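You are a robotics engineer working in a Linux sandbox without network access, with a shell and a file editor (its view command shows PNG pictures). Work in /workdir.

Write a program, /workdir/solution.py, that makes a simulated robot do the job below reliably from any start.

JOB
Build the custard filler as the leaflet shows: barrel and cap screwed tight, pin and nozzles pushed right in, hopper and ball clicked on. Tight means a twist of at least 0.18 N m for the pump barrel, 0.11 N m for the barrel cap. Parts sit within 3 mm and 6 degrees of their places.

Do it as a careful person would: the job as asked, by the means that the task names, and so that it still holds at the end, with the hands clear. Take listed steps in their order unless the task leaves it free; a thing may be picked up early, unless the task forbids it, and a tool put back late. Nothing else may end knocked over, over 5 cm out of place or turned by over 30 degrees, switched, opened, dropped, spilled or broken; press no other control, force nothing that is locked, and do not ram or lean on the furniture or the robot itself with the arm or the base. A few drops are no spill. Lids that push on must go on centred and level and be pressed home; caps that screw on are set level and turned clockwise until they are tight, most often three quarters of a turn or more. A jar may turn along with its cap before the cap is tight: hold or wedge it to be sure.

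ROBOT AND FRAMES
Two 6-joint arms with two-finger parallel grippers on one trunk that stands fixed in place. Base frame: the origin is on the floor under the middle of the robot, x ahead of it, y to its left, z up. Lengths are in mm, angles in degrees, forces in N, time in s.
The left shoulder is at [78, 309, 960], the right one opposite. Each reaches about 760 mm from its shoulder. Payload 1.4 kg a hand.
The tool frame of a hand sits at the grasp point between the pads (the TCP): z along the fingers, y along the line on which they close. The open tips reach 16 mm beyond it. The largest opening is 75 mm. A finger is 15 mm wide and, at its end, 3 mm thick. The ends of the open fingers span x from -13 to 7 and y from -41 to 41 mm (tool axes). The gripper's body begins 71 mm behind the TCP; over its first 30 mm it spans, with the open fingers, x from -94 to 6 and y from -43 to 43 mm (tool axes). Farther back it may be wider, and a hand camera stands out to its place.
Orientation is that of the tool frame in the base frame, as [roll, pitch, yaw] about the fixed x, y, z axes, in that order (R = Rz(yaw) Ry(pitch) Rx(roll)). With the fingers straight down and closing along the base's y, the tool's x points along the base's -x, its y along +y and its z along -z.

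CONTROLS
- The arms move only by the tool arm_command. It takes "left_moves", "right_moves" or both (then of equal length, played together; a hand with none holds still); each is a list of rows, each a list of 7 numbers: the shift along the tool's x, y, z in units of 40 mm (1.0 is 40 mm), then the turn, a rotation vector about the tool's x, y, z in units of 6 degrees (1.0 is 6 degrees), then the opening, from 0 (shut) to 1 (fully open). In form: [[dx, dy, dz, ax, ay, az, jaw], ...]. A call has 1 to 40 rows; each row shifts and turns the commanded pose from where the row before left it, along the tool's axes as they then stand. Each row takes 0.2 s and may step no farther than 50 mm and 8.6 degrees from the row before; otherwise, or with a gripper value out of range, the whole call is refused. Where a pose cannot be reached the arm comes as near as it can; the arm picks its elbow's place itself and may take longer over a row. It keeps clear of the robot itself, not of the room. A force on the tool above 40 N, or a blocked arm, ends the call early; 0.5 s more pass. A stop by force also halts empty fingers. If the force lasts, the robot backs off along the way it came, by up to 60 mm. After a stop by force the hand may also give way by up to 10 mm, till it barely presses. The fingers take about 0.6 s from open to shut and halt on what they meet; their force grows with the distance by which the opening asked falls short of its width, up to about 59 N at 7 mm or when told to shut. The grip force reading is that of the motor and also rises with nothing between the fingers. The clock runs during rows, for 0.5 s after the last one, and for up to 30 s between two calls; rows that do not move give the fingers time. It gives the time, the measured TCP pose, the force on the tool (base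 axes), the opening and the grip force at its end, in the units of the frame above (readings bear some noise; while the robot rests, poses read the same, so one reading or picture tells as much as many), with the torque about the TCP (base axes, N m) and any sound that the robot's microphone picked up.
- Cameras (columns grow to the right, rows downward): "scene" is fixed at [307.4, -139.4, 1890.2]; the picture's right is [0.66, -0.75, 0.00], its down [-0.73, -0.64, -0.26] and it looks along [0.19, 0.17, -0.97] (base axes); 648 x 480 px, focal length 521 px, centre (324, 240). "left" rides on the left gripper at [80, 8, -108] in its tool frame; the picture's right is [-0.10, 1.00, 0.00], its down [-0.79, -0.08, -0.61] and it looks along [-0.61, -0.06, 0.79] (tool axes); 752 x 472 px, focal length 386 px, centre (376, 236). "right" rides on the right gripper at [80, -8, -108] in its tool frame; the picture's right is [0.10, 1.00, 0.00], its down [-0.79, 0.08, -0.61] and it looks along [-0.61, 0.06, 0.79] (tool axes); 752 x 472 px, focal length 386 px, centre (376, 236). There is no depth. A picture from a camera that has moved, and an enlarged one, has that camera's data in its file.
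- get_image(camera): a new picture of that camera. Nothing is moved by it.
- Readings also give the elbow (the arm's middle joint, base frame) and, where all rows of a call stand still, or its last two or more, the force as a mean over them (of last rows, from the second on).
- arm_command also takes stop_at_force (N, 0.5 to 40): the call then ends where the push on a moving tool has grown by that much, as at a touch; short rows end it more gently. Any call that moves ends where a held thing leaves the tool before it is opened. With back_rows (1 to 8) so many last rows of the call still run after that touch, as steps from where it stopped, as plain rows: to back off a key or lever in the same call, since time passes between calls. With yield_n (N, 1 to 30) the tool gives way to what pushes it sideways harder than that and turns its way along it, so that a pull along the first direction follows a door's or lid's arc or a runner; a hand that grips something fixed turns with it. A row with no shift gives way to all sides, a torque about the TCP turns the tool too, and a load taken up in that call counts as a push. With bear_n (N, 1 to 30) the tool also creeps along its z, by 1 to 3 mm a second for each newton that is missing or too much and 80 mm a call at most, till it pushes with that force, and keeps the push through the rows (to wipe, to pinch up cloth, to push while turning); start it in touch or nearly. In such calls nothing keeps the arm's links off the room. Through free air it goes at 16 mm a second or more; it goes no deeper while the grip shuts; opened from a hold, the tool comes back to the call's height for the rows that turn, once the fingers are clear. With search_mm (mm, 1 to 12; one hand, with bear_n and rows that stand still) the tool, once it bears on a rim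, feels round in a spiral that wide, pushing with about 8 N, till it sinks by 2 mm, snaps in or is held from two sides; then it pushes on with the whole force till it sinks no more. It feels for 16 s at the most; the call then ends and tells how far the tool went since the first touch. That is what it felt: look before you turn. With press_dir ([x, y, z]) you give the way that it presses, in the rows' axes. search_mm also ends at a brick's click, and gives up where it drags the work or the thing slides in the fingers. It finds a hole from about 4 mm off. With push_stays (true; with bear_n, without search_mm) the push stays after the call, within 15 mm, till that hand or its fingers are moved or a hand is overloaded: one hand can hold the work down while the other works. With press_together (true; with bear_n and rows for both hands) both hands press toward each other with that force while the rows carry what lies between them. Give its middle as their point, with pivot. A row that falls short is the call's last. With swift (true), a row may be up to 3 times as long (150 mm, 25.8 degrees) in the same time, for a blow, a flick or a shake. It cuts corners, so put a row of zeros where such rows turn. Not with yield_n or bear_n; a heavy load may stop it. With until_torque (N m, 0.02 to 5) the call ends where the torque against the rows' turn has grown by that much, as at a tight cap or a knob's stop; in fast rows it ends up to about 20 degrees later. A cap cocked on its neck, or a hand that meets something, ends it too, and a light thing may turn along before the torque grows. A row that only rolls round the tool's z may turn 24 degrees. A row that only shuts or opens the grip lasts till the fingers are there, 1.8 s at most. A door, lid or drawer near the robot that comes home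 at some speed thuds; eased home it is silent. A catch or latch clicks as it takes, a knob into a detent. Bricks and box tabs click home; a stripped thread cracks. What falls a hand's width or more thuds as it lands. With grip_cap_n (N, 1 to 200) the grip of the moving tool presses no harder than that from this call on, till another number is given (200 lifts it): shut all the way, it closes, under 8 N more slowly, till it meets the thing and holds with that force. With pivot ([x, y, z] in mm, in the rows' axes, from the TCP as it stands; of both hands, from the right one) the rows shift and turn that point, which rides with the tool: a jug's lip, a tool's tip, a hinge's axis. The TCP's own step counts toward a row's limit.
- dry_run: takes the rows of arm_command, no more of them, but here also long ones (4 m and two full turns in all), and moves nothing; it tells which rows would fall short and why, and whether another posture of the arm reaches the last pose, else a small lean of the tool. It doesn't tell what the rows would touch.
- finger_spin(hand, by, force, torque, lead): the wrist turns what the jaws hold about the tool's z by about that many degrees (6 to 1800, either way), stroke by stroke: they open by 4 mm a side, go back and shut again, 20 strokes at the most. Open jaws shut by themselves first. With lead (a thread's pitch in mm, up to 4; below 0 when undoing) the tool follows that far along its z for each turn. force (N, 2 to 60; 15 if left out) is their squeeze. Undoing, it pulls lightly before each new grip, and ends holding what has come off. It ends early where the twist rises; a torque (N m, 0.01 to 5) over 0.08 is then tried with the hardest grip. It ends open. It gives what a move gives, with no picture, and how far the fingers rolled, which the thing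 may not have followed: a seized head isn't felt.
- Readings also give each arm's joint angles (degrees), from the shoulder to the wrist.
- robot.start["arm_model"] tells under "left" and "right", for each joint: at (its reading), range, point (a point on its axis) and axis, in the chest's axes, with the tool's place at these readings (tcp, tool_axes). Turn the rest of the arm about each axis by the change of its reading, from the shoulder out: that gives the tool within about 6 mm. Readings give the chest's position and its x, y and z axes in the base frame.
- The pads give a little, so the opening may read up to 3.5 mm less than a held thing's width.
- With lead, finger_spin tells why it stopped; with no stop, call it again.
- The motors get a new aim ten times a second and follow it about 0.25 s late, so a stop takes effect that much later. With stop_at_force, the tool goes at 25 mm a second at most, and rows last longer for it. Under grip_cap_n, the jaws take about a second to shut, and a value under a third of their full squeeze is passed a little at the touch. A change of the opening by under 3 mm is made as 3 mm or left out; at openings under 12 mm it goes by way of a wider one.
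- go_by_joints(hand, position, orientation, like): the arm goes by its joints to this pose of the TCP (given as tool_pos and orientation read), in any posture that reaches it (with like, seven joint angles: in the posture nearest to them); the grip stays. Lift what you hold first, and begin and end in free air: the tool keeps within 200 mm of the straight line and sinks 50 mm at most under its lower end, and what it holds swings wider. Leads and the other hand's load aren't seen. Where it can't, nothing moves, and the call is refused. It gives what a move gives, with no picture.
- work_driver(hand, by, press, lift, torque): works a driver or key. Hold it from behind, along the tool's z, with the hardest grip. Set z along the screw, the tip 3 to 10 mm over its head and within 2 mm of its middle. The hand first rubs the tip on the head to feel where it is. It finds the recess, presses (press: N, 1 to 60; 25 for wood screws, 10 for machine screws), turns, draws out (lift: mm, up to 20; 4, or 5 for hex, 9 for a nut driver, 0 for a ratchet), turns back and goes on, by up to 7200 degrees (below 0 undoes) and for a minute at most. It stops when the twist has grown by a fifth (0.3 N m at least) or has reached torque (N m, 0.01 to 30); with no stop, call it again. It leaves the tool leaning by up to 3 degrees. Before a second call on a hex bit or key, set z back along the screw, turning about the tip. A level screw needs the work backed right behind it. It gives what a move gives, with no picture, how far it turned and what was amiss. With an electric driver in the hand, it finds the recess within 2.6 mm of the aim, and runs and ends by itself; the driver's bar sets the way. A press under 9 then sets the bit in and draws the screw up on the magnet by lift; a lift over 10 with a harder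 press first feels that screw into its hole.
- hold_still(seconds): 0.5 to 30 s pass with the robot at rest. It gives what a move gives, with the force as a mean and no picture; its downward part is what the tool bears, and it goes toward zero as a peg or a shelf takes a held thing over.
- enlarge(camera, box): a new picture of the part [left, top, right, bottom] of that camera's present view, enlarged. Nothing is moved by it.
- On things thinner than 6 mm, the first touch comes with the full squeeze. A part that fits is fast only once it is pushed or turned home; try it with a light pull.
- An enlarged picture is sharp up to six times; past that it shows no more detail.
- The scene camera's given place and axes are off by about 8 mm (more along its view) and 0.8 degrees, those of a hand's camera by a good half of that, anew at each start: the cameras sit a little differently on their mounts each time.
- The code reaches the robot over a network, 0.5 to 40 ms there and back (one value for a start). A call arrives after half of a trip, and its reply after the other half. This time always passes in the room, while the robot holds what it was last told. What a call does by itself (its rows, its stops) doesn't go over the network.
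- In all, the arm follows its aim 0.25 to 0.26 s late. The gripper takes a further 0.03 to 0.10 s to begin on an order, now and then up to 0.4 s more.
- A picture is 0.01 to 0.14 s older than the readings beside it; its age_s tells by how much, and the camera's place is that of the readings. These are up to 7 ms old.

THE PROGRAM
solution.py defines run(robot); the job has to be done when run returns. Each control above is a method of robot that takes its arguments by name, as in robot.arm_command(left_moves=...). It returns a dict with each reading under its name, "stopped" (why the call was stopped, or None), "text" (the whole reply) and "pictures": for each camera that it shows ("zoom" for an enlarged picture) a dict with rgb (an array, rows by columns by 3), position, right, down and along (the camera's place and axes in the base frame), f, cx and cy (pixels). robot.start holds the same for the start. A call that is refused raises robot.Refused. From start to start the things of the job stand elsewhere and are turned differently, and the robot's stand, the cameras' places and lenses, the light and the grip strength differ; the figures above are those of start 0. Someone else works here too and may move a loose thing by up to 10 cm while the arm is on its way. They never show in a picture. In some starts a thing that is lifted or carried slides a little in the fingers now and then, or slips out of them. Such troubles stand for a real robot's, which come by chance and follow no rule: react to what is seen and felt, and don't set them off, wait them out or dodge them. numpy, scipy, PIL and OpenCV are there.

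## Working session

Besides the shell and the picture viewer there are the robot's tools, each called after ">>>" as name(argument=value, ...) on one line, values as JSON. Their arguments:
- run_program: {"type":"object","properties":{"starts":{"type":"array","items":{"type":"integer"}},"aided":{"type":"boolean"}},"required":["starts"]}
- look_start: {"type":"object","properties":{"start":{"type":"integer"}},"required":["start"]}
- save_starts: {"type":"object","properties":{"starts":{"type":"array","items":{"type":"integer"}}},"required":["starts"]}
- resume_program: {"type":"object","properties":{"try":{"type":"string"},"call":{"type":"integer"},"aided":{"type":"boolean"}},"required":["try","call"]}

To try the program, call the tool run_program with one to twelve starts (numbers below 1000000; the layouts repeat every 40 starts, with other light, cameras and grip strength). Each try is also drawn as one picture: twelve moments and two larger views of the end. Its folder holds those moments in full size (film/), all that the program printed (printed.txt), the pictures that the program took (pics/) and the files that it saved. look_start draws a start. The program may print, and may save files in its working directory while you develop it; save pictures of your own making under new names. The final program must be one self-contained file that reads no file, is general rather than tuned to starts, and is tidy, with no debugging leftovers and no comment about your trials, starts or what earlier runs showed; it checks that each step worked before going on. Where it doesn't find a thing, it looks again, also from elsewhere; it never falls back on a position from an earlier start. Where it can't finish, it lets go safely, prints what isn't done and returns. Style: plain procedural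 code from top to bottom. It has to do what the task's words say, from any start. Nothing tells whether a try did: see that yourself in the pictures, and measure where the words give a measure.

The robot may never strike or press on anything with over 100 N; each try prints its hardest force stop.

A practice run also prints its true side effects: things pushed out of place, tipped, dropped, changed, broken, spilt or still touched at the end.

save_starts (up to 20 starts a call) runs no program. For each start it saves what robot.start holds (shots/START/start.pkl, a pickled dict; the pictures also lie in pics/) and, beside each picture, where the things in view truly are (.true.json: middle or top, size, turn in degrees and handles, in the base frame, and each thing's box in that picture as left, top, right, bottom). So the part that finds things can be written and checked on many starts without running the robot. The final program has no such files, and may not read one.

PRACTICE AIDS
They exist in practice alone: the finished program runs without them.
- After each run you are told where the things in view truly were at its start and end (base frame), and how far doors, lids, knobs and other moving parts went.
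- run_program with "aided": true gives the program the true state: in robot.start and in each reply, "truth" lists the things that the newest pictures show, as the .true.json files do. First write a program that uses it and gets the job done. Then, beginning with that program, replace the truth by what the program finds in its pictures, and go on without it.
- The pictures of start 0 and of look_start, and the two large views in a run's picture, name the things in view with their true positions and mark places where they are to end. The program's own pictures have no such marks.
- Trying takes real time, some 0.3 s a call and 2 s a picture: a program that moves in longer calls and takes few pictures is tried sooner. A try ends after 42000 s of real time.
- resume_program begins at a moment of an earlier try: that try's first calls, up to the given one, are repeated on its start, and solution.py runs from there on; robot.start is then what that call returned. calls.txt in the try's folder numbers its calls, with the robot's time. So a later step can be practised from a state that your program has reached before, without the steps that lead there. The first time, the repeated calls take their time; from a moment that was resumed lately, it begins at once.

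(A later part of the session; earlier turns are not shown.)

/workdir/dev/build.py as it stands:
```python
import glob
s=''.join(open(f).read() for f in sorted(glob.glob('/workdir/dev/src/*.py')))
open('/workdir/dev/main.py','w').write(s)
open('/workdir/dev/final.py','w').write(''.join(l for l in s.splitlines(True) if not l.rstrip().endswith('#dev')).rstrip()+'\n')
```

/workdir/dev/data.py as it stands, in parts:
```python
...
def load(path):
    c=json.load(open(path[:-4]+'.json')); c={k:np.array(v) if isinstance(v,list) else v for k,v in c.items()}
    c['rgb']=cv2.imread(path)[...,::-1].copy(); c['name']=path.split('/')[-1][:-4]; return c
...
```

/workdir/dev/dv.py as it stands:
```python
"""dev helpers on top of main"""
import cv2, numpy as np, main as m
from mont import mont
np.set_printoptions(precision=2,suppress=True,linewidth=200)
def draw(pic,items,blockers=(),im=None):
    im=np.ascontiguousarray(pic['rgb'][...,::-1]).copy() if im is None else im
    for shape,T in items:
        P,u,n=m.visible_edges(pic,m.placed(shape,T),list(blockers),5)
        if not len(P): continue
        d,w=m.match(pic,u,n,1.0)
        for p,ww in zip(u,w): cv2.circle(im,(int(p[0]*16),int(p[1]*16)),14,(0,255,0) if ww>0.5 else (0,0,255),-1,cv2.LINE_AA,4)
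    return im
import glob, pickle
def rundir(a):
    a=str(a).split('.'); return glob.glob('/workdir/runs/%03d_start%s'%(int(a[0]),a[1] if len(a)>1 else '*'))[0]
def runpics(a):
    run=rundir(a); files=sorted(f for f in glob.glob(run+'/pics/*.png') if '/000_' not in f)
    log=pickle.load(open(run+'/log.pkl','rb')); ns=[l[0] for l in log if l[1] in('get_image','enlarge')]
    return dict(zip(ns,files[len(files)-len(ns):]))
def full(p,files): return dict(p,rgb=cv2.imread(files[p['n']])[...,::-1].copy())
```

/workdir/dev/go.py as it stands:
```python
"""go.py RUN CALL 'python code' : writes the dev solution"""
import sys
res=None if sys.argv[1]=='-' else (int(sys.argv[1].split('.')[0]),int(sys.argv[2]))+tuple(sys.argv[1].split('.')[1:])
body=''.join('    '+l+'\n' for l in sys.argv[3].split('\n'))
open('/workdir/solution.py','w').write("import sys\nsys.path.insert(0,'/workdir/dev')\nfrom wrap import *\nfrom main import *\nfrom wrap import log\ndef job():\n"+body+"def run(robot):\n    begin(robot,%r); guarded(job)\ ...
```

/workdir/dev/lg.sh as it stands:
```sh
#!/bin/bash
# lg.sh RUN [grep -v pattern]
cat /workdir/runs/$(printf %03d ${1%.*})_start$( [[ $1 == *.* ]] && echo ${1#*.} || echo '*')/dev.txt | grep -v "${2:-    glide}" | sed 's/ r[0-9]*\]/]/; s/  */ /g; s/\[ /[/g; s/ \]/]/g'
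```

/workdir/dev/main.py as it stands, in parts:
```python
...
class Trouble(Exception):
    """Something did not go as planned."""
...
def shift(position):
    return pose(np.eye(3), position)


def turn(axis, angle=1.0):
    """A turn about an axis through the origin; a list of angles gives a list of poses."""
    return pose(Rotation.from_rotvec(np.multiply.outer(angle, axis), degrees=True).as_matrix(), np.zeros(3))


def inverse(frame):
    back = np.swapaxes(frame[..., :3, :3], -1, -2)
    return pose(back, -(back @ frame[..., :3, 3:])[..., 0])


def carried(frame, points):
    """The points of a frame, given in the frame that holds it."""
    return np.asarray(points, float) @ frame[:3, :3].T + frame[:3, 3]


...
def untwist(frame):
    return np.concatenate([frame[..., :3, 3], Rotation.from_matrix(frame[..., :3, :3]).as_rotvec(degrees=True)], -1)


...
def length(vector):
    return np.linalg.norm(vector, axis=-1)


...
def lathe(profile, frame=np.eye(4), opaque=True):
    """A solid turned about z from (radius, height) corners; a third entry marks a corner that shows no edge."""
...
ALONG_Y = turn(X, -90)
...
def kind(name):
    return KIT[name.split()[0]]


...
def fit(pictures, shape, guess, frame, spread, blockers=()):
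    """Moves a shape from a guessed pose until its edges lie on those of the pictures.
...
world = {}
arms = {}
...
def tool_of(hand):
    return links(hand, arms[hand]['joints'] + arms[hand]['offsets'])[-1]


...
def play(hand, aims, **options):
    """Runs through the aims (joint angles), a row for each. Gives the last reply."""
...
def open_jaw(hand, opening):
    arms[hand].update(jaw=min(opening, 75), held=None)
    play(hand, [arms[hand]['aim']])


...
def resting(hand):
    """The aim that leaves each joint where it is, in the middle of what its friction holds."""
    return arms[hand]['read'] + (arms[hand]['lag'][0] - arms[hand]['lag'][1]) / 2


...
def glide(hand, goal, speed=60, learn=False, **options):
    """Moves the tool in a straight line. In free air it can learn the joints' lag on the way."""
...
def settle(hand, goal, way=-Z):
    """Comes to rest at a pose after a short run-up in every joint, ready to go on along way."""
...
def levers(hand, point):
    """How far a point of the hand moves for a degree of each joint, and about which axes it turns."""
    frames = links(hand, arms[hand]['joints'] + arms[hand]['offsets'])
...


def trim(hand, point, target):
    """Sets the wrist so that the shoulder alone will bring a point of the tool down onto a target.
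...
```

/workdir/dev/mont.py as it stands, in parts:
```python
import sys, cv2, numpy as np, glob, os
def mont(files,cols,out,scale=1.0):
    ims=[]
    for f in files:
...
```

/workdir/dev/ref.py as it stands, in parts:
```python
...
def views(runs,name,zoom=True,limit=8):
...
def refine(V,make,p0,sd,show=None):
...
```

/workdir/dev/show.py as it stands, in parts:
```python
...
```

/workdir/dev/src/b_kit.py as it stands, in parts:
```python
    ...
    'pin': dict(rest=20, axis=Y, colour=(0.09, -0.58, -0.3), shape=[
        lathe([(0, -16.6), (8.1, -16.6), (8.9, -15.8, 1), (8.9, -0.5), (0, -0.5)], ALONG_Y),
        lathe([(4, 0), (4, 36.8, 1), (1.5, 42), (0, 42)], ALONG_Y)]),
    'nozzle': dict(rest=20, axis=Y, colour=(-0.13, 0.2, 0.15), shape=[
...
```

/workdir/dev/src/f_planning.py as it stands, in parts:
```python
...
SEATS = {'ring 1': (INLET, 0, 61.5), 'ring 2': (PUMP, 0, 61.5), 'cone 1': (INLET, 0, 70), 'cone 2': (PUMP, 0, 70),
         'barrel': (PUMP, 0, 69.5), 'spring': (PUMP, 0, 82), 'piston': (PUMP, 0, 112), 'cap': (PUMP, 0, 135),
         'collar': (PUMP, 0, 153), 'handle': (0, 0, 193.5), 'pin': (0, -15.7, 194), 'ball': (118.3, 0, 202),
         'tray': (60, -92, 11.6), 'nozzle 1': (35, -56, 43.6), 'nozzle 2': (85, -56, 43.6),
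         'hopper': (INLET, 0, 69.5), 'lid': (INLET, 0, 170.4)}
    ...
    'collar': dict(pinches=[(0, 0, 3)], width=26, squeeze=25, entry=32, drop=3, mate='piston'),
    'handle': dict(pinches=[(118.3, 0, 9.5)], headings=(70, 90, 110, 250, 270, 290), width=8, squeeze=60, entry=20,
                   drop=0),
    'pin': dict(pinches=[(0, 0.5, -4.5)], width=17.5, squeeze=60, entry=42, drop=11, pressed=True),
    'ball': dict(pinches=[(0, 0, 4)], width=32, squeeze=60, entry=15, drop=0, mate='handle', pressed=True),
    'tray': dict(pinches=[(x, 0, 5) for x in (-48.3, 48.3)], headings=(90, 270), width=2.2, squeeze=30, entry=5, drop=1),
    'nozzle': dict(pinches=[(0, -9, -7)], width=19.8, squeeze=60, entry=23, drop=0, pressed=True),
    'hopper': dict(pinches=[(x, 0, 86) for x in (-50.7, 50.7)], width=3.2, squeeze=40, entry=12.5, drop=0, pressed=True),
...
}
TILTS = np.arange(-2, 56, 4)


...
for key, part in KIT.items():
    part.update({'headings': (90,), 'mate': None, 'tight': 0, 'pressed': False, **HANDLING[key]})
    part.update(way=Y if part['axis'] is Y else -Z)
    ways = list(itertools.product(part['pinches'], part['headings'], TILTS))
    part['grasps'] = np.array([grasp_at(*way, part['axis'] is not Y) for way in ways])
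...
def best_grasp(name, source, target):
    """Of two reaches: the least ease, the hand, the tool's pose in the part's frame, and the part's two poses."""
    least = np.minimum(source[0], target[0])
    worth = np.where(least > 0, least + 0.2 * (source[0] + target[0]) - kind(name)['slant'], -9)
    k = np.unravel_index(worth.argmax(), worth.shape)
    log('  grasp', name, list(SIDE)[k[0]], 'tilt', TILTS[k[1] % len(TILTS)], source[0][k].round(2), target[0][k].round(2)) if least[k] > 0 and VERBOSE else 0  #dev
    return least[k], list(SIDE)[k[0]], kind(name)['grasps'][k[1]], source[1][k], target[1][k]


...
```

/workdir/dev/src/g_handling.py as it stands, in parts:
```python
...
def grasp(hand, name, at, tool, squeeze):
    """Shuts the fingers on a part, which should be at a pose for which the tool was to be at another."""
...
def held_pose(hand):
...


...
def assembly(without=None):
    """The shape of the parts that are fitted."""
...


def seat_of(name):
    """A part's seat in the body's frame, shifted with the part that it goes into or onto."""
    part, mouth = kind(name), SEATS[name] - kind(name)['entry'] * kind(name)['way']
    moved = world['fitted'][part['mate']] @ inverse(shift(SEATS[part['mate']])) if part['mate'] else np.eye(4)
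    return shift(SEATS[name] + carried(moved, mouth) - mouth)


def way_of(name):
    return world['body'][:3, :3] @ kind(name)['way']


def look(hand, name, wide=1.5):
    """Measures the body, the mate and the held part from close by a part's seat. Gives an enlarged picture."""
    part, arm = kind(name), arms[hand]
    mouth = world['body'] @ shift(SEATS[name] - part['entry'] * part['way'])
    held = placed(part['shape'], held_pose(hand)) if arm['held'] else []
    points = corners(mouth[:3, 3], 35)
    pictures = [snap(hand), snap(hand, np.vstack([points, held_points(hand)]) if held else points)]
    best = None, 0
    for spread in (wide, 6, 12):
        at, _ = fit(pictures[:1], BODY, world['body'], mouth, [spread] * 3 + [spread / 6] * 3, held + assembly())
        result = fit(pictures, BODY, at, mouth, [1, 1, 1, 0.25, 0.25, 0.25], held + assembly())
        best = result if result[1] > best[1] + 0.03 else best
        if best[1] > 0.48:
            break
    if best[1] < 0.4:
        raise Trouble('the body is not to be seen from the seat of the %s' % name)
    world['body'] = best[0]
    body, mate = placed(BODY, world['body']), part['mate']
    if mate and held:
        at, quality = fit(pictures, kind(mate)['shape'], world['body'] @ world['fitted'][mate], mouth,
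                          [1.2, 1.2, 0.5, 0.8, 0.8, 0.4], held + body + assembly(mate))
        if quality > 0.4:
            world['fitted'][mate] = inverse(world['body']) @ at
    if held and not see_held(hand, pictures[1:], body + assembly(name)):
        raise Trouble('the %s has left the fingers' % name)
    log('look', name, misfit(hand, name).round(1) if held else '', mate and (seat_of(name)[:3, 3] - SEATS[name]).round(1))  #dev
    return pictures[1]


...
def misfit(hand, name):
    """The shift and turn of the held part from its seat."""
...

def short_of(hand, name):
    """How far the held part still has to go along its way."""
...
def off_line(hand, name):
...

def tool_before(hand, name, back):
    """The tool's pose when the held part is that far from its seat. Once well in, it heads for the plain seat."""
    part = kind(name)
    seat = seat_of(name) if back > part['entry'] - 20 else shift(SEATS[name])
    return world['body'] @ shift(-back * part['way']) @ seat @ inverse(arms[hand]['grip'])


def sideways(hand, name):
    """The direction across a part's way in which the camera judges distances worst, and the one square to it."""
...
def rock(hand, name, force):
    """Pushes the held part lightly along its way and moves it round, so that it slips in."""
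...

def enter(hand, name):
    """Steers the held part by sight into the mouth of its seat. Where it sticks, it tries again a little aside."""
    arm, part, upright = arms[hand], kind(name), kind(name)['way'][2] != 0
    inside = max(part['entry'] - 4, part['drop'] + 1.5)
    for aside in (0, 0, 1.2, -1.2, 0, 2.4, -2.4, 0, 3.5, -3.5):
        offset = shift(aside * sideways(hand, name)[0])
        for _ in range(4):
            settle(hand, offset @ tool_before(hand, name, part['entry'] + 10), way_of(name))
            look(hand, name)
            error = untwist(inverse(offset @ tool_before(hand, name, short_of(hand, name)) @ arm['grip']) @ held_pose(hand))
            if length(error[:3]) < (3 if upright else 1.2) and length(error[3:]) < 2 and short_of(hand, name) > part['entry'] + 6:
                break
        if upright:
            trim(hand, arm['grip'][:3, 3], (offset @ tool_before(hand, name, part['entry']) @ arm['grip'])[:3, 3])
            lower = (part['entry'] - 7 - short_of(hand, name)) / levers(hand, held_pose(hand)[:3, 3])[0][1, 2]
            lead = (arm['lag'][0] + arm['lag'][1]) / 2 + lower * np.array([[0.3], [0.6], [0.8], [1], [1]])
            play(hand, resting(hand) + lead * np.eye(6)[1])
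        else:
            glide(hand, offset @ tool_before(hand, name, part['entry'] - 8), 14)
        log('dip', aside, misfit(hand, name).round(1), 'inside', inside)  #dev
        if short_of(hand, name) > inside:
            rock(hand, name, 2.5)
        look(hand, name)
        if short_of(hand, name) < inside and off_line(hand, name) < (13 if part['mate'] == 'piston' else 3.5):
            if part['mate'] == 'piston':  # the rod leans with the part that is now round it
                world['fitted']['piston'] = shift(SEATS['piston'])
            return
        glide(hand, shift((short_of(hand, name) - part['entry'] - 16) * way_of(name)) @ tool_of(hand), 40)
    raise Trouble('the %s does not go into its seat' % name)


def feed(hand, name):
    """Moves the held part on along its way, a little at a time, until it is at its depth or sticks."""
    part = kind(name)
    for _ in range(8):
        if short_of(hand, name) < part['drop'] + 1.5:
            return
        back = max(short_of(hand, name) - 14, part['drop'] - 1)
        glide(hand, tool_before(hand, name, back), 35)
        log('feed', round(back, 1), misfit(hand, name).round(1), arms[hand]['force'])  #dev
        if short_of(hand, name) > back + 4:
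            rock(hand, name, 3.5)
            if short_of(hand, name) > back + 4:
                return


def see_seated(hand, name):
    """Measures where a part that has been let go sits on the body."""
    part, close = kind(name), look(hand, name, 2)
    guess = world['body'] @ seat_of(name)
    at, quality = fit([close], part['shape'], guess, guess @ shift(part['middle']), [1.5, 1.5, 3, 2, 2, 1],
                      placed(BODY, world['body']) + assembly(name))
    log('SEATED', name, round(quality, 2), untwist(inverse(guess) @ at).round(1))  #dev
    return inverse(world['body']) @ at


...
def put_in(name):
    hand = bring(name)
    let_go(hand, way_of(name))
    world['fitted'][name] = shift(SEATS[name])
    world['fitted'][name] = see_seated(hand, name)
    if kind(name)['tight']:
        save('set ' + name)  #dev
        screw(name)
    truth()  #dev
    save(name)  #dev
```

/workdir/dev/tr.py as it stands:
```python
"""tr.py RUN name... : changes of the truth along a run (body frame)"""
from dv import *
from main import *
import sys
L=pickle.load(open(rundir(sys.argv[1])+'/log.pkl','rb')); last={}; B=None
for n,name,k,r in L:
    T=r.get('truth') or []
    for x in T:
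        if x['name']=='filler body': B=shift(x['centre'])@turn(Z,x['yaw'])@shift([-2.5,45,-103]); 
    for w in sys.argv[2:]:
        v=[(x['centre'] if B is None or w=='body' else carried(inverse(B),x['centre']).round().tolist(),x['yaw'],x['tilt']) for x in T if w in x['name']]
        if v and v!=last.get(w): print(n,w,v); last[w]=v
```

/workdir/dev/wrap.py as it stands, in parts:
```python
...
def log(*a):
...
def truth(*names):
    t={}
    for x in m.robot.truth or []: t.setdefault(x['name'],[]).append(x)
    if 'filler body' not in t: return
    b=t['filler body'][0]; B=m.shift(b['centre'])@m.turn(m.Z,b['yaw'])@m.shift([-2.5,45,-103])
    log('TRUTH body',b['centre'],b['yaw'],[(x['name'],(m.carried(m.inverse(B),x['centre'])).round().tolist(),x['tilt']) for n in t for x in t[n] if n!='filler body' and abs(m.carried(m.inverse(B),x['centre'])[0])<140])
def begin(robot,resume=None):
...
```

```bash
cd /workdir/dev; python3 - <<'E'
s=open('src/f_planning.py').read()
s=s.replace("""width=17.5, squeeze=60, entry=42, drop=11, pressed=True),""","""steepest=34, width=17.5, squeeze=60, entry=42, drop=14, pressed=True),""")
s=s.replace("TILTS = np.arange(-2, 56, 4)\n","")
s=s.replace("{'headings': (90,), 'mate'","{'headings': (90,), 'steepest': 54, 'mate'")
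s=s.replace("part['headings'], TILTS))","part['headings'], range(-2, part['steepest'] + 1, 4)))")
s=s.replace("'tilt', TILTS[k[1] % len(TILTS)],","'tilt', round(np.degrees(np.arccos(-kind(name)['grasps'][k[1]][2, 2]))),")
open('src/f_planning.py','w').write(s)
E
python3 build.py; python3 go.py 30 683 "put_in('handle')
name='pin'
hand=bring(name)
a=arms[hand]
log('in',misfit(hand,name).round(1))
at=held_pose(hand)
open_jaw(hand,30)
tool=shift(-12*way_of(name))@tool_of(hand)
glide(hand,tool,30)
grasp(hand,name,at,tool,60)
look(hand,name)
save('regrip')
last=1
for F in (4,7,10,13,16,20,24,28):
    r=push(hand,tool_before(hand,name,short_of(hand,name)),held_pose(hand)[:3,3],np.outer(np.linspace(last,F,3),way_of(name))); last=F
    look(hand,name)
    log('PUSH',F,misfit(hand,name).round(1),a['force'],(a['aim']-a['read']).round(1)); truth()
    if short_of(hand,name)<0.7: break
push(hand,tool_before(hand,name,short_of(hand,name)),held_pose(hand)[:3,3],np.outer(np.linspace(last,0.5,5),way_of(name)))
let_go(hand,way_of(name))
world['fitted'][name]=see_seated(hand,name)
truth(); save(name)"
```

```text
(no output)
```

>>> resume_program(try="030_start0", call=683, aided=true)

```text
start 0: the program ran to its end; ended at 1131 s after 194 calls; force stops 0; side effects: none; picture: runs/033_start0/film.png
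truly, at the start (base frame, mm): filler body middle [510.0, 40.0, 855.0], turned -91.0 degrees; valve cone middle [428.0, 288.0, 764.0], turned -91.0 degrees; seal ring middle [429.0, 448.0, 763.0], turned -91.0 degrees; valve cone middle [427.0, 228.0, 764.0], turned -91.0 degrees; seal ring middle [428.0, 363.0, 763.0], turned -91.0 degrees; return spring middle [558.0, -153.0, 767.0], turned -91.0 degrees; piston middle [517.0, 258.0, 788.0], turned -91.0 degrees; dose collar middle [558.0, -223.0, 759.0], turned -91.0 degrees; pump handle middle [642.0, -334.0, 776.0], turned -91.0 degrees; pivot pin middle [460.0, -307.0, 772.0], turned -91.0 degrees; drip catcher middle [643.0, -184.0, 761.0], turned -91.0 degrees; filling nozzle middle [458.0, -162.0, 772.0], turned -91.0 degrees; filling nozzle middle [458.0, -232.0, 772.0], turned -91.0 degrees; hopper top middle [628.0, 276.0, 767.0], turned -91.0 degrees; pump barrel middle [519.0, 438.0, 789.0], turned -91.0 degrees; barrel cap middle [518.0, 348.0, 761.0], turned -91.0 degrees
truly, at the end (base frame, mm): filler body middle [510.0, 40.0, 855.0], turned -91.0 degrees; valve cone middle [553.0, -27.0, 834.0], turned -27.0 degrees; seal ring middle [554.0, -28.0, 818.0], turned -153.0 degrees; valve cone middle [556.0, 123.0, 834.0], turned -97.0 degrees; seal ring middle [556.0, 122.0, 818.0], turned -160.0 degrees; return spring middle [553.0, -28.0, 849.0], turned -70.0 degrees; piston middle [555.0, -27.0, 900.0], turned -99.0 degrees; dose collar middle [555.0, -27.0, 912.0], turned -88.0 degrees; pump handle middle [554.0, -17.0, 953.0], turned -91.0 degrees; pivot pin middle [516.0, 42.0, 946.0], turned -89.0 degrees; drip catcher middle [643.0, -184.0, 761.0], turned -91.0 degrees; filling nozzle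 middle [458.0, -162.0, 772.0], turned -91.0 degrees; filling nozzle middle [457.0, -232.0, 772.0], turned -91.0 degrees; hopper top middle [628.0, 277.0, 767.0], turned -91.0 degrees; pump barrel middle [554.0, -28.0, 859.0], turned -113.0 degrees; barrel cap middle [554.0, -28.0, 896.0], turned -74.0 degrees
17, in job
    look(hand,name)
    ~~~~^^^^^^^^^^^
  File "/workdir/dev/main.py", line 1258, in look
    raise Trouble('the %s has left the fingers' % name)
main.Trouble: the pin has left the fingers
```

```bash
cd /workdir/dev; ./lg.sh 33 "    glide\|fit body\|trim" | cut -c1-150 | grep -v "^ " | tail -60; python3 tr.py 33 pin | tail -12
```

```text
[789 1038s] fit handle [789] q 0.72 d [-0.1 -0. 0.2 0.8 -0.8 0.8]
[789 1038s] look handle [4.8 0.9 9.2 0.3 -1.2 -1.2] None
[795 1043s] fit handle [795] q 0.72 d [0.3 -0.1 -0.4 0.8 -1.4 1.1]
[795 1043s] look handle [0.7 3.3 33.4 1.8 0.6 -1.5] None
[800 1047s] fit handle [800] q 0.73 d [-0.1 -0. 0.3 -0.1 -0.1 -0.1]
[800 1047s] look handle [1.5 0.8 30.8 0.4 0.1 0.1] None
[805 1054s] dip 0 [-0.4 1.2 16.8 -0.5 -0. 0.4] inside 16
[806 1059s] rock [3.9 -1.4 17.3 -0.1 -0.4 0.]
[809 1060s] fit handle [809] q 0.71 d [-0. 0. -0.1 -1. -0.3 -0.3]
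[809 1060s] look handle [2.4 -3.1 20.5 0. 0.4 0.7] None
[815 1065s] fit handle [815] q 0.71 d [0. 0. 0. 0.3 0. -0.3]
[815 1065s] look handle [-1.6 2.5 27.8 -0.2 -0.6 0.] None
[820 1072s] dip 2.4 [-0.8 0.5 8.4 -2. -1.5 0.2] inside 16
[823 1073s] fit handle [823] q 0.71 d [-0.1 -0. 0.2 0. -0.1 -0.2]
[823 1073s] look handle [-0.7 0.8 10.4 -1.8 -1.5 0.2] None
[824 1075s] feed -1 [-0.4 1.5 2.6 0.6 0.3 -0.1] [3.7 2.4 0.8]
[825 1076s] feed -1 [-0.2 1.2 -0.4 0.3 0.1 -0.1] [-2.5 -1.3 -0.3]
[825 1076s] STATE fed handle
[830 1079s] look handle None
[830 1079s] fit handle [830] q 0.75 d [1.2 1.2 -1.9 0.4 0.4 -0.3]
[830 1079s] SEATED handle 0.75 [1.2 1.6 -1.5 0.4 0.4 -0.3]
[830 1079s] TRUTH body [510.0, 40.0, 855.0] -91.0 [('valve cone', [-80.0, -0.0, 82.0], 0), ('seal ring', [-80.0, -0.0, 66.0], 0), ('piston', [69.0, 1.
[830 1079s] STATE handle
[830 1079s] grasp pin right tilt 34 1.15 0.74
[836 1088s] fit pin [836] q 0.58 d [-0.1 3.6 -0.4 -0. -0.2 0.8]
[840 1092s] fit pin [840] q 0.56 d [-1.9 0.1 0.6 0.1 3.2 0.3]
[841 1094s] pick miss [1. 1.6 -0.4 -0.4 0.1 -0.3]
[842 1095s] gap 16.4 for 17.5 [0.8 0.2 -0.3 0. 0.1 -0.5]
[845 1097s] fit pin [845] q 0.47 d [1.2 -0. -1.4 -0.1 1.5 -0.2]
[845 1097s] fit pin [845] q 0.47 d [1.4 0. -1.7 -0.1 1.6 -0.2]
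[845 1097s] fit pin [845] q 0.47 d [1.5 0.1 -2. -0. 1.5 0.]
[849 1103s] fit pin [849] q 0.46 d [0.1 -0.1 -0. -0.2 0.5 -0.3]
[849 1103s] fit pin [849] q 0.46 d [0.2 -0.1 -0.2 -0.2 0.3 -0.3]
[849 1103s] fit pin [849] q 0.46 d [0.2 -0.1 -0.1 -0.2 0.5 -0.3]
[849 1103s] look pin [6.1 -109.5 19.9 -0.1 -0.4 0.6] None
[855 1109s] fit pin [855] q 0.51 d [0.2 -0. -0.3 -0. 0. -0.]
[855 1109s] fit pin [855] q 0.50 d [0.4 -0. -0.5 -0. 0.1 -0.]
[855 1109s] fit pin [855] q 0.50 d [0. 0. -0. -0. -0. 0.]
[855 1109s] look pin [1.4 -54.1 -2.3 -0.6 -0.2 -0.2] None
[860 1113s] fit pin [860] q 0.50 d [0. 0. -0. 0. 0.1 0.]
[860 1113s] fit pin [860] q 0.50 d [0.2 0. -0.3 0. 0.1 0.]
[860 1113s] fit pin [860] q 0.55 d [-3.4 0.2 4.1 0.4 -6.2 0.9]
[860 1113s] look pin [1. -49. -5.2 3.5 -0.3 -4.8] None
[865 1117s] fit pin [865] q 0.57 d [-0.1 -0. 0.1 0. -0.2 0.]
[865 1117s] look pin [0.8 -51.4 0.8 -0.2 -0.1 -0.1] None
[866 1120s] dip 0 [-0.9 -34.2 0.4 -0. -0. 0.1] inside 38
[869 1121s] fit pin [869] q 0.58 d [-0.1 -0. 0.1 -0. -0.2 -0.]
[869 1121s] look pin [-1. -34.1 0.3 0.2 0. -0.1] None
[870 1122s] feed 20.1 [0.2 -32.2 0.7 -2.3 -0.3 1.2] [-6.7 -3.3 0.8]
[871 1127s] rock [1.5 -30.3 -0.2 -0.7 0.1 0.7]
[871 1127s] STATE fed pin
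[871 1127s] in [1.5 -30.3 -0.2 -0.7 0.1 0.7]
[873 1129s] pick miss [-5.8 4.9 -5.6 -0.6 -0.8 -0.3]
[874 1130s] gap 0.0 for 17.5 [-4.8 6. -5.3 -0.8 -0.8 -0.4]
[877 1131s] fit pin [877] q 0.17 d [-0.7 1.6 -0. -0.9 -0.5 -0.]
[877 1131s] fit pin [877] q 0.50 d [4.3 -2.8 -1.6 1.9 6.1 -3.6]
[877 1131s] fit pin [877] q 0.57 d [4.5 -2.3 -1.5 3.8 -0.4 -4.]
[877 1131s] Traceback (most recent call last):
main.Trouble: the pin has left the fingers

846 pin [([7.0, -110.0, 214.0], -92.0, 93)]
850 pin [([1.0, -64.0, 194.0], -92.0, 93)]
851 pin [([1.0, -64.0, 200.0], -93.0, 93)]
852 pin [([2.0, -55.0, 192.0], -93.0, 92)]
856 pin [([2.0, -65.0, 200.0], -93.0, 93)]
857 pin [([3.0, -55.0, 190.0], -93.0, 92)]
861 pin [([2.0, -69.0, 201.0], -90.0, 89)]
862 pin [([2.0, -58.0, 195.0], -90.0, 89)]
866 pin [([-1.0, -41.0, 195.0], -90.0, 89)]
870 pin [([0.0, -40.0, 196.0], -90.0, 86)]
871 pin [([0.0, -39.0, 194.0], -89.0, 88)]
872 pin [([0.0, -39.0, 194.0], -89.0, 90)]
```

```bash
cd /workdir/dev; python3 show.py 33 3 0.66 840 845r 855 865r 865 869r
```

```text
(no output)
```

View /workdir/view/m.png

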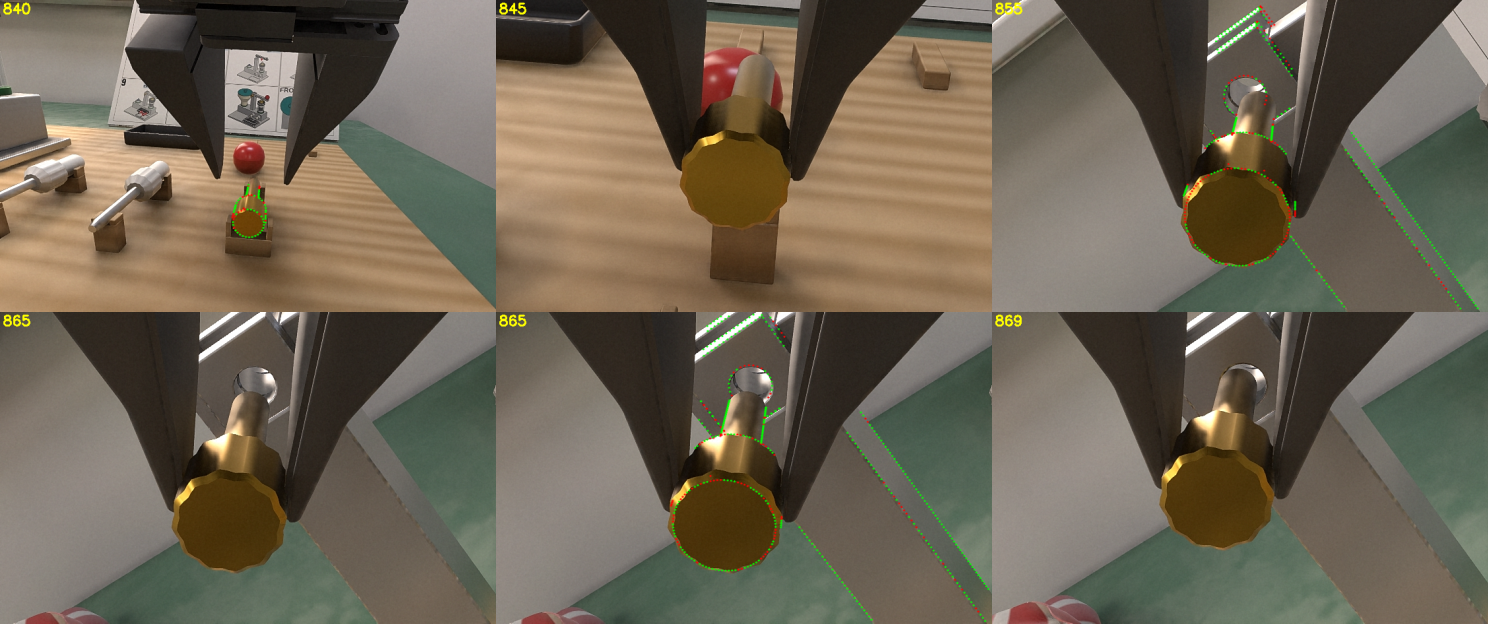

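```bash
cd /workdir/dev; cat ref.py; ./lg.sh 33 "    glide\|fit \|trim" | cut -c1-110 | head -42
```

```text
"""refine model parameters on logged fits"""
from dv import *
import sys
from main import *
def views(runs,name,zoom=True,limit=8):
    out={}
    for r in runs:
        f=runpics(r)
        for pics,nm,shape,guess,frame,spread,bl,at,q in pickle.load(open(rundir(r)+'/fits.pkl','rb')):
            if nm==name and q>0.35 and (pics[-1]['f']>500 or not zoom) and pics[-1]['n'] in f: out[r,pics[-1]['n']]=[pics,at,bl,f]
    v=list(out.values()); return [([full(p,f) for p in pics],at,bl) for pics,at,bl,f in v[::max(1,len(v)//limit)]]
def refine(V,make,p0,sd,show=None):
    p=np.array(p0,float); sd=np.array(sd,float)*np.ones(len(p)); X=np.zeros((len(V),6)); n=len(p); ps=np.array([4,4,4,1.5,1.5,1.5])
    for sig in (3,3,2,2,1.5,1,1,1):
        N=n+6*len(V); H=np.diag(np.r_[1/sd**2,np.tile(1/ps**2,len(V))]); g=-H@np.r_[p-p0,X.ravel()]; Q=[]
        for i,pic,at,bl in [(i,pic,at,bl) for i,(pics,at,bl) in enumerate(V) for pic in pics]:
            T=at@twist(X[i]); P,u,nn=visible_edges(pic,placed(make(*p),T),list(bl),4)
            d,w=match(pic,u,nn,sig); J=np.zeros((len(P),N)); Q.append(w.mean())
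            for k in range(6):
                J[:,n+6*i+k]=((project(pic,carried(T@twist(0.01*np.eye(6)[k])@inverse(T),P))-u)*nn).sum(1)/0.01
            from scipy.spatial import cKDTree
            eye=pic['pose'][:3,3]; sh0=placed(make(*p),T); step=4*max(length(carried(sh0[0]['frame'],sh0[0]['middle'])-eye),80)/pic['f']
            for k in range(n):
                P2=outline(placed(make(*(p+0.02*np.eye(n)[k])),T),eye,step)[0]
                j=cKDTree(P2).query(P)[1]; J[:,k]=(((project(pic,P2[j])-u)*nn).sum(1)/0.02).clip(-12,12)
            H+=0.4*J.T@(J*w[:,None]); g+=0.4*J.T@(w*d)
        x=np.linalg.solve(H,g); p+=x[:n]; X+=x[n:].reshape(-1,6)
    print(p.round(2),'sd',np.sqrt(np.diag(np.linalg.inv(H)))[:n].round(2),'q',np.round(Q,2))
    return [draw(pic[-1],[(make(*p),at@twist(X[i]))],bl)[::-1,::-1] for i,(pic,at,bl) in enumerate(V)]
[683 922s] grasp handle right tilt 42 1.12 1.12
[694 937s] pick miss [-1.2 -0.5 -1. 0.1 -0.2 0.1]
[695 939s] gap 6.8 for 8 [-0.9 -0.4 -0.7 0.1 -0.2 0.1]
[702 948s] look handle [16.8 -47.8 57.8 -3. -0.9 -0.1] None
[708 953s] look handle [4.1 -2.5 24. 1.4 -0.5 0.2] None
[713 957s] look handle [2.3 -1. 21.1 -0.9 -0.6 -0.2] None
[718 960s] look handle [1.4 -1. 25.1 -0.6 -0.5 0.1] None
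[723 964s] look handle [1.5 -0.1 28.2 -0.3 -0.1 -0.1] None
[726 969s] dip 0 [-0.2 0.9 16.5 -1.2 -0.3 0.1] inside 16
[727 973s] rock [-0.1 3.6 16.7 0.6 0.3 -0.1]
[730 974s] look handle [-0.9 2. 19.4 2.6 0.5 0.5] None
[736 979s] look handle [2.8 -1.3 31.6 -0.1 0.4 1.9] None
[741 983s] look handle [-0.5 -0.1 30.5 -0.1 0.1 0.2] None
[745 989s] dip 0 [-0.1 -0.2 17.3 -1. -0.4 0.2] inside 16
[746 994s] rock [1.1 1. 16.3 0.5 -0.1 0.]
[749 995s] look handle [0.1 -1.6 20.7 0.5 1.1 0.9] None
[755 1000s] look handle [0.4 0.2 25.4 0.3 -0.6 0.] None
[760 1003s] look handle [-0.3 0.6 29.5 0. -0.1 0.] None
[765 1011s] dip 1.2 [-1.1 1.2 16.7 -0.8 -0.4 0.1] inside 16
[766 1015s] rock [0.6 -0.7 17.2 0.2 -0.1 0.1]
[769 1016s] look handle [0.3 -1.9 20.6 0.3 0.6 0.6] None
[775 1021s] look handle [1.6 -0.8 25.7 0. -0.6 0.2] None
[780 1025s] look handle [1.4 -0.5 30.6 0.5 0.1 0.1] None
[785 1032s] dip -1.2 [0.4 -0.1 16.9 -0.9 -0.4 0.2] inside 16
[786 1037s] rock [5.3 -2.4 7.3 -0.6 -1.4 -0.1]
[789 1038s] look handle [4.8 0.9 9.2 0.3 -1.2 -1.2] None
[795 1043s] look handle [0.7 3.3 33.4 1.8 0.6 -1.5] None
[800 1047s] look handle [1.5 0.8 30.8 0.4 0.1 0.1] None
[805 1054s] dip 0 [-0.4 1.2 16.8 -0.5 -0. 0.4] inside 16
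[806 1059s] rock [3.9 -1.4 17.3 -0.1 -0.4 0.]
[809 1060s] look handle [2.4 -3.1 20.5 0. 0.4 0.7] None
[815 1065s] look handle [-1.6 2.5 27.8 -0.2 -0.6 0.] None
[820 1072s] dip 2.4 [-0.8 0.5 8.4 -2. -1.5 0.2] inside 16
[823 1073s] look handle [-0.7 0.8 10.4 -1.8 -1.5 0.2] None
[824 1075s] feed -1 [-0.4 1.5 2.6 0.6 0.3 -0.1] [3.7 2.4 0.8]
[825 1076s] feed -1 [-0.2 1.2 -0.4 0.3 0.1 -0.1] [-2.5 -1.3 -0.3]
[825 1076s] STATE fed handle
[830 1079s] look handle None
[830 1079s] SEATED handle 0.75 [1.2 1.6 -1.5 0.4 0.4 -0.3]
[830 1079s] TRUTH body [510.0, 40.0, 855.0] -91.0 [('valve cone', [-80.0, -0.0, 82.0], 0), ('seal ring', [-80.
[830 1079s] STATE handle
[830 1079s] grasp pin right tilt 34 1.15 0.74
```

```bash
cd /workdir/dev; python3 - <<'E'
s=open('dv.py').read()
s=s.replace("""    run=rundir(a); files=sorted""","""    run=rundir(a)
    if glob.glob(run+'/my'): return {int(f.split('/')[-1][:-4]):f for f in glob.glob(run+'/my/*.png')}
    files=sorted""")
open('dv.py','w').write(s)
E
cat > t1.py <<'E'
from ref import *
V=views([33],'pin',limit=20)
print([v[0][-1]['n'] for v in V])
V=[v for v in V if v[0][-1]['n'] in (860,865,869,877)]
V20=views([20],'pin'); print([v[0][-1]['n'] for v in V20])
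def make(r0,r1,y0,y1,y2,rs,yt,rt): return [lathe([(0,y0),(r0,y0),(r1,y1),(r1,y2),(0,y2)],ALONG_Y),lathe([(rs,0),(rs,yt,1),(rt,42),(0,42)],ALONG_Y)]
ims=refine(V+V20,make,[8.1,8.9,-16.6,-15.8,-0.5,4,36.8,1.5],[.3,.2,.5,.5,.5,.1,1,.5])
mont(ims,3,'/workdir/view/m.png',0.66)
E
python3 t1.py
```

```text
[845, 849, 855, 860, 865, 869, 877]
[120, 123]
[  8.05   9.01 -16.66 -15.43  -0.5    4.07  36.67   1.56] sd [0.05 0.05 0.26 0.26 0.23 0.03 0.33 0.17] q [0.57 0.57 0.57 0.56 0.62 0.56]
```

View /workdir/view/m.png

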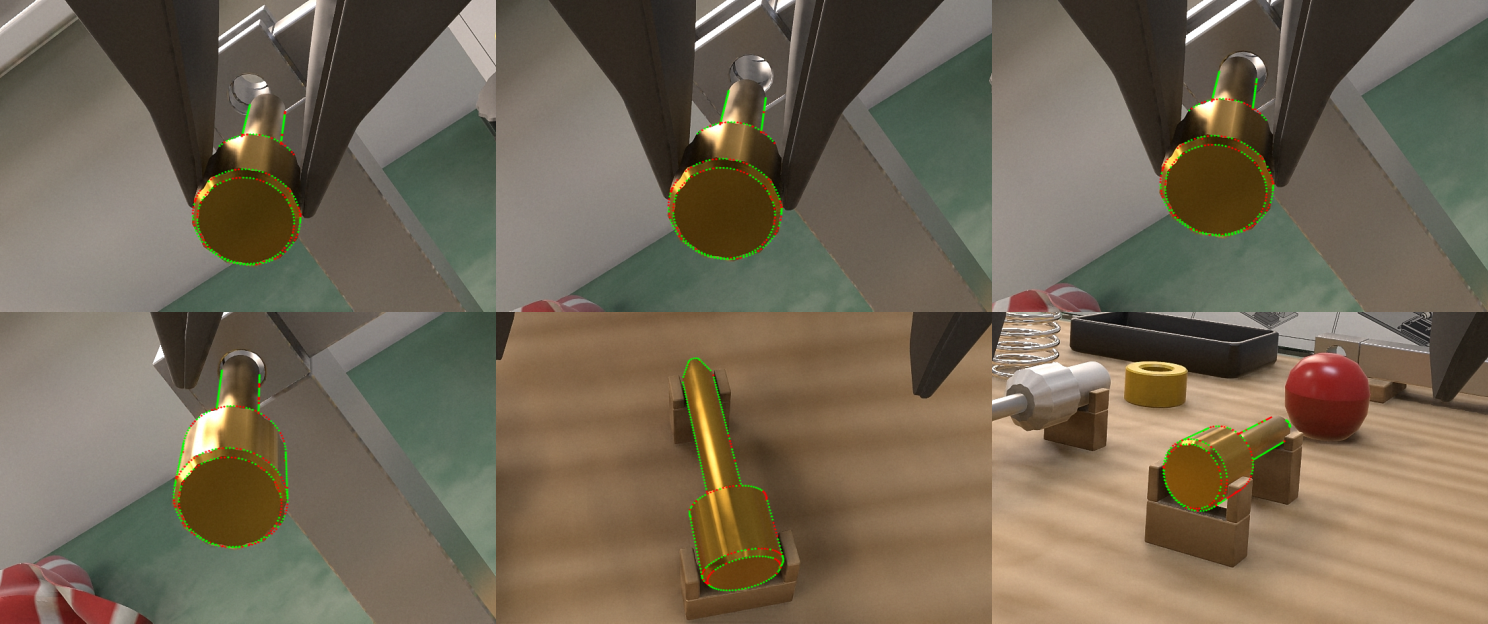

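```bash
cd /workdir/dev; python3 - <<'E'
s=open('src/b_kit.py').read() if 'pin' in open('src/b_kit.py').read() else None
import glob
f=[f for f in glob.glob('src/*.py') if "(8.9, -15.8, 1)" in open(f).read()][0]
s=open(f).read()
s=s.replace("lathe([(0, -16.6), (8.1, -16.6), (8.9, -15.8, 1), (8.9, -0.5), (0, -0.5)], ALONG_Y)","lathe([(0, -16.65), (8.05, -16.65), (9, -15.45), (9, -0.5), (0, -0.5)], ALONG_Y)")
s=s.replace("lathe([(4, 0), (4, 36.8, 1), (1.5, 42), (0, 42)], ALONG_Y)","lathe([(4.05, 0), (4.05, 36.7), (1.55, 42), (0, 42)], ALONG_Y)")
open(f,'w').write(s)
s=open('src/f_planning.py').read()
s=s.replace("""width=8, squeeze=60, entry=20,
                   drop=0),""","""width=8, squeeze=60, entry=20,
                   drop=0, lean=10),""")
s=s.replace("width=19.8, squeeze=60, entry=23, drop=0, pressed=True)","width=19.8, squeeze=60, entry=23, drop=0, lean=-8, pressed=True)")
s=s.replace("'steepest': 54,","'steepest': 54, 'lean': 0,")
open('src/f_planning.py','w').write(s)
s=open('src/g_handling.py').read()
s=s.replace("""    return shift(SEATS[name] + carried(moved, mouth) - mouth)
""","""    return moved @ shift(SEATS[name]) if name == 'ball' else shift(SEATS[name] + carried(moved, mouth) - mouth)
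""")
s=s.replace("""    return world['body'][:3, :3] @ kind(name)['way']
""","""    return (world['body'] @ seat_of(name))[:3, :3] @ kind(name)['way']
""")
s=s.replace("""        at, quality = fit(pictures, kind(mate)['shape'], world['body'] @ world['fitted'][mate], mouth,
                          [1.2, 1.2, 0.5, 0.8, 0.8, 0.4], held + body + assembly(mate))
""","""        at = world['body'] @ world['fitted'][mate]
        slack = (at, [0.7, 0.7, 0.7, 1, 5, 0.5]) if mate == 'handle' else (mouth, [1.2, 1.2, 0.5, 0.8, 0.8, 0.4])
        at, quality = fit(pictures, kind(mate)['shape'], at, *slack, held + body + assembly(mate))
""")
s=s.replace("""def tool_before(hand, name, back):
""","""def tool_before(hand, name, back, lean=np.eye(4)):
""")
s=s.replace("""    return world['body'] @ shift(-back * part['way']) @ seat @ inverse(arms[hand]['grip'])""","""    return world['body'] @ seat @ shift(-back * part['way']) @ lean @ inverse(arms[hand]['grip'])""")
a=s.index("def enter("); b=s.index("def feed(")
s=s[:a]+'''def enter(hand, name):
    """Steers the held part by sight into the mouth of its seat. Where it sticks, it tries again a little aside.

    A part with little play leans, so that one edge dips in first, and is drawn against that side of the mouth.
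    """
    arm, part, upright = arms[hand], kind(name), kind(name)['way'][2] != 0
    inside = max(part['entry'] - 4, part['drop'] + 1.5)
    lean, low_side = turn(X, part['lean']), np.sign(part['lean']) * np.cross(part['way'], X)
    for aside in (0, 0, 1.2, -1.2, 0, 2.4, -2.4, 0, 3.5, -3.5):
        offset = shift(aside * sideways(hand, name)[0])
        for _ in range(4):
            settle(hand, offset @ tool_before(hand, name, part['entry'] + 10, lean), way_of(name))
            look(hand, name)
            error = untwist(inverse(offset @ tool_before(hand, name, short_of(hand, name), lean) @ arm['grip']) @ held_pose(hand))
            if length(error[:3]) < (3 if upright else 2) and length(error[3:]) < 2 and short_of(hand, name) > part['entry'] + 6:
                break
        if upright:
            trim(hand, arm['grip'][:3, 3], (offset @ tool_before(hand, name, part['entry']) @ arm['grip'])[:3, 3])
            lower = (part['entry'] - 7 - short_of(hand, name)) / levers(hand, held_pose(hand)[:3, 3])[0][1, 2]
            lead = (arm['lag'][0] + arm['lag'][1]) / 2 + lower * np.array([[0.3], [0.6], [0.8], [1], [1]])
            play(hand, resting(hand) + lead * np.eye(6)[1])
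        else:
            glide(hand, offset @ tool_before(hand, name, part['entry'] - 8, lean), 14)
        log('dip', aside, misfit(hand, name).round(1), 'inside', inside)  #dev
        if part['lean']:
            glide(hand, tool_before(hand, name, part['entry'] - 6, shift(8 * low_side) @ lean), 14)
            log('wipe', misfit(hand, name).round(1))  #dev
            glide(hand, tool_before(hand, name, part['entry'] - 10, shift(4 * low_side)), 20)
            log('straight', misfit(hand, name).round(1))  #dev
        if short_of(hand, name) > inside:
            rock(hand, name, 2.5)
        look(hand, name)
        if short_of(hand, name) < inside and off_line(hand, name) < (13 if part['mate'] == 'piston' else 3.5):
            if part['mate'] == 'piston':  # the rod leans with the part that is now round it
                world['fitted']['piston'] = shift(SEATS['piston'])
            return
        glide(hand, shift((short_of(hand, name) - part['entry'] - 16) * way_of(name)) @ tool_of(hand), 40)
    raise Trouble('the %s does not go into its seat' % name)


'''+s[b:]
s=s.replace('''def see_seated(''','''def press(hand, name, depth):
    """Pushes the held part on, harder and harder, until it is no farther than depth from its seat."""
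    for force in range(4, 33, 4):
        rock(hand, name, force)
        look(hand, name)
        log('PUSH', force, misfit(hand, name).round(1), arms[hand]['force']); truth(name)  #dev
        if short_of(hand, name) < depth:
            break
    play(hand, np.linspace(arms[hand]['aim'], resting(hand), 6))


def shift_grip(hand, name, back):
    """Takes a part that sticks in its seat that much farther back, so that the fingers do not meet the body."""
    at, tool = held_pose(hand), shift(-back * way_of(name)) @ tool_of(hand)
    open_jaw(hand, kind(name)['width'] + 14)
    glide(hand, tool, 30)
    if not grasp(hand, name, at, tool, kind(name)['squeeze']):
        raise Trouble('the %s has left the fingers' % name)


def see_seated(''')
open('src/g_handling.py','w').write(s)
s=open('wrap.py').read()
s=s.replace("""    log('TRUTH body',b['centre'],b['yaw'],[(x['name'],(m.carried(m.inverse(B),x['centre'])).round().tolist(),x['tilt']) for n in t for x in t[n] if n!='filler body' and abs(m.carried(m.inverse(B),x['centre'])[0])<140])""",
"""    key={'tray':'drip','lid':'hopper top','ball':'ball'}
    names=[key.get(n.split()[0],n.split()[0]) for n in names]
    log('TRUTH body',b['centre'],b['yaw'],b['tilt'],[(x['name'],(m.carried(m.inverse(B),x['centre'])).round().astype(int).tolist(),round(x['yaw']-b['yaw']),x['tilt']) for n in t for x in t[n] if n!='filler body' and abs(m.carried(m.inverse(B),x['centre'])[0])<140 and (not names or any(w in n for w in names))])""")
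open('wrap.py','w').write(s)
E
sed -i 's/    truth()  #dev/    truth(name)  #dev/' src/g_handling.py
python3 build.py; python3 go.py 30 683 "put_in('handle')
name='pin'
hand=bring(name)
press(hand,name,14)
shift_grip(hand,name,12)
look(hand,name)
save('regrip')
press(hand,name,-5)
let_go(hand,way_of(name))
world['fitted'][name]=see_seated(hand,name)
truth(name,'handle'); save(name)"; python3 - <<'E'
import json,glob
print(sorted({x['name'] for f in glob.glob('/workdir/shots/*/pics/*.true.json') for x in (lambda j: j if isinstance(j,list) else j.get('things',[]))(json.load(open(f)))}))
E
```

```text
['barrel cap', 'dose collar', 'drip catcher', 'filler body', 'filling nozzle', 'hopper top', 'piston', 'pivot pin', 'pump barrel', 'pump handle', 'return spring', 'seal ring', 'valve cone']
```

>>> resume_program(try="030_start0", call=683, aided=true)

```text
start 0: the program ran to its end; ended at 1048 s after 102 calls; force stops 0; side effects: none; picture: runs/034_start0/film.png
truly, at the start (base frame, mm): filler body middle [510.0, 40.0, 855.0], turned -91.0 degrees; valve cone middle [428.0, 288.0, 764.0], turned -91.0 degrees; seal ring middle [429.0, 448.0, 763.0], turned -91.0 degrees; valve cone middle [427.0, 228.0, 764.0], turned -91.0 degrees; seal ring middle [428.0, 363.0, 763.0], turned -91.0 degrees; return spring middle [558.0, -153.0, 767.0], turned -91.0 degrees; piston middle [517.0, 258.0, 788.0], turned -91.0 degrees; dose collar middle [558.0, -223.0, 759.0], turned -91.0 degrees; pump handle middle [642.0, -334.0, 776.0], turned -91.0 degrees; pivot pin middle [460.0, -307.0, 772.0], turned -91.0 degrees; drip catcher middle [643.0, -184.0, 761.0], turned -91.0 degrees; filling nozzle middle [458.0, -162.0, 772.0], turned -91.0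 degrees; filling nozzle middle [458.0, -232.0, 772.0], turned -91.0 degrees; hopper top middle [628.0, 276.0, 767.0], turned -91.0 degrees; pump barrel middle [519.0, 438.0, 789.0], turned -91.0 degrees; barrel cap middle [518.0, 348.0, 761.0], turned -91.0 degrees
truly, at the end (base frame, mm): filler body middle [511.0, 40.0, 855.0], turned -91.0 degrees; valve cone middle [554.0, -28.0, 834.0], turned -26.0 degrees; seal ring middle [555.0, -28.0, 818.0], turned -153.0 degrees; valve cone middle [556.0, 122.0, 834.0], turned -97.0 degrees; seal ring middle [556.0, 122.0, 818.0], turned -160.0 degrees; return spring middle [553.0, -28.0, 849.0], turned -70.0 degrees; piston middle [554.0, -28.0, 900.0], turned -99.0 degrees; dose collar middle [554.0, -28.0, 912.0], turned -88.0 degrees; pump handle middle [558.0, -16.0, 953.0], turned -88.0 degrees; pivot pin middle [518.0, 38.0, 943.0], turned -79.0 degrees; drip catcher middle [643.0, -184.0, 761.0], turned -91.0 degrees; filling nozzle middle [458.0, -162.0, 772.0], turned -91.0 degrees; filling nozzle middle [458.0, -232.0, 772.0], turned -91.0 degrees; hopper top middle [628.0, 276.0, 767.0], turned -91.0 degrees; pump barrel middle [555.0, -28.0, 859.0], turned -112.0 degrees; barrel cap middle [555.0, -28.0, 896.0], turned -74.0 degrees
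p(hand,name,12)
    ~~~~~~~~~~^^^^^^^^^^^^^^
  File "/workdir/dev/main.py", line 1384, in shift_grip
    raise Trouble('the %s has left the fingers' % name)
main.Trouble: the pin has left the fingers
```

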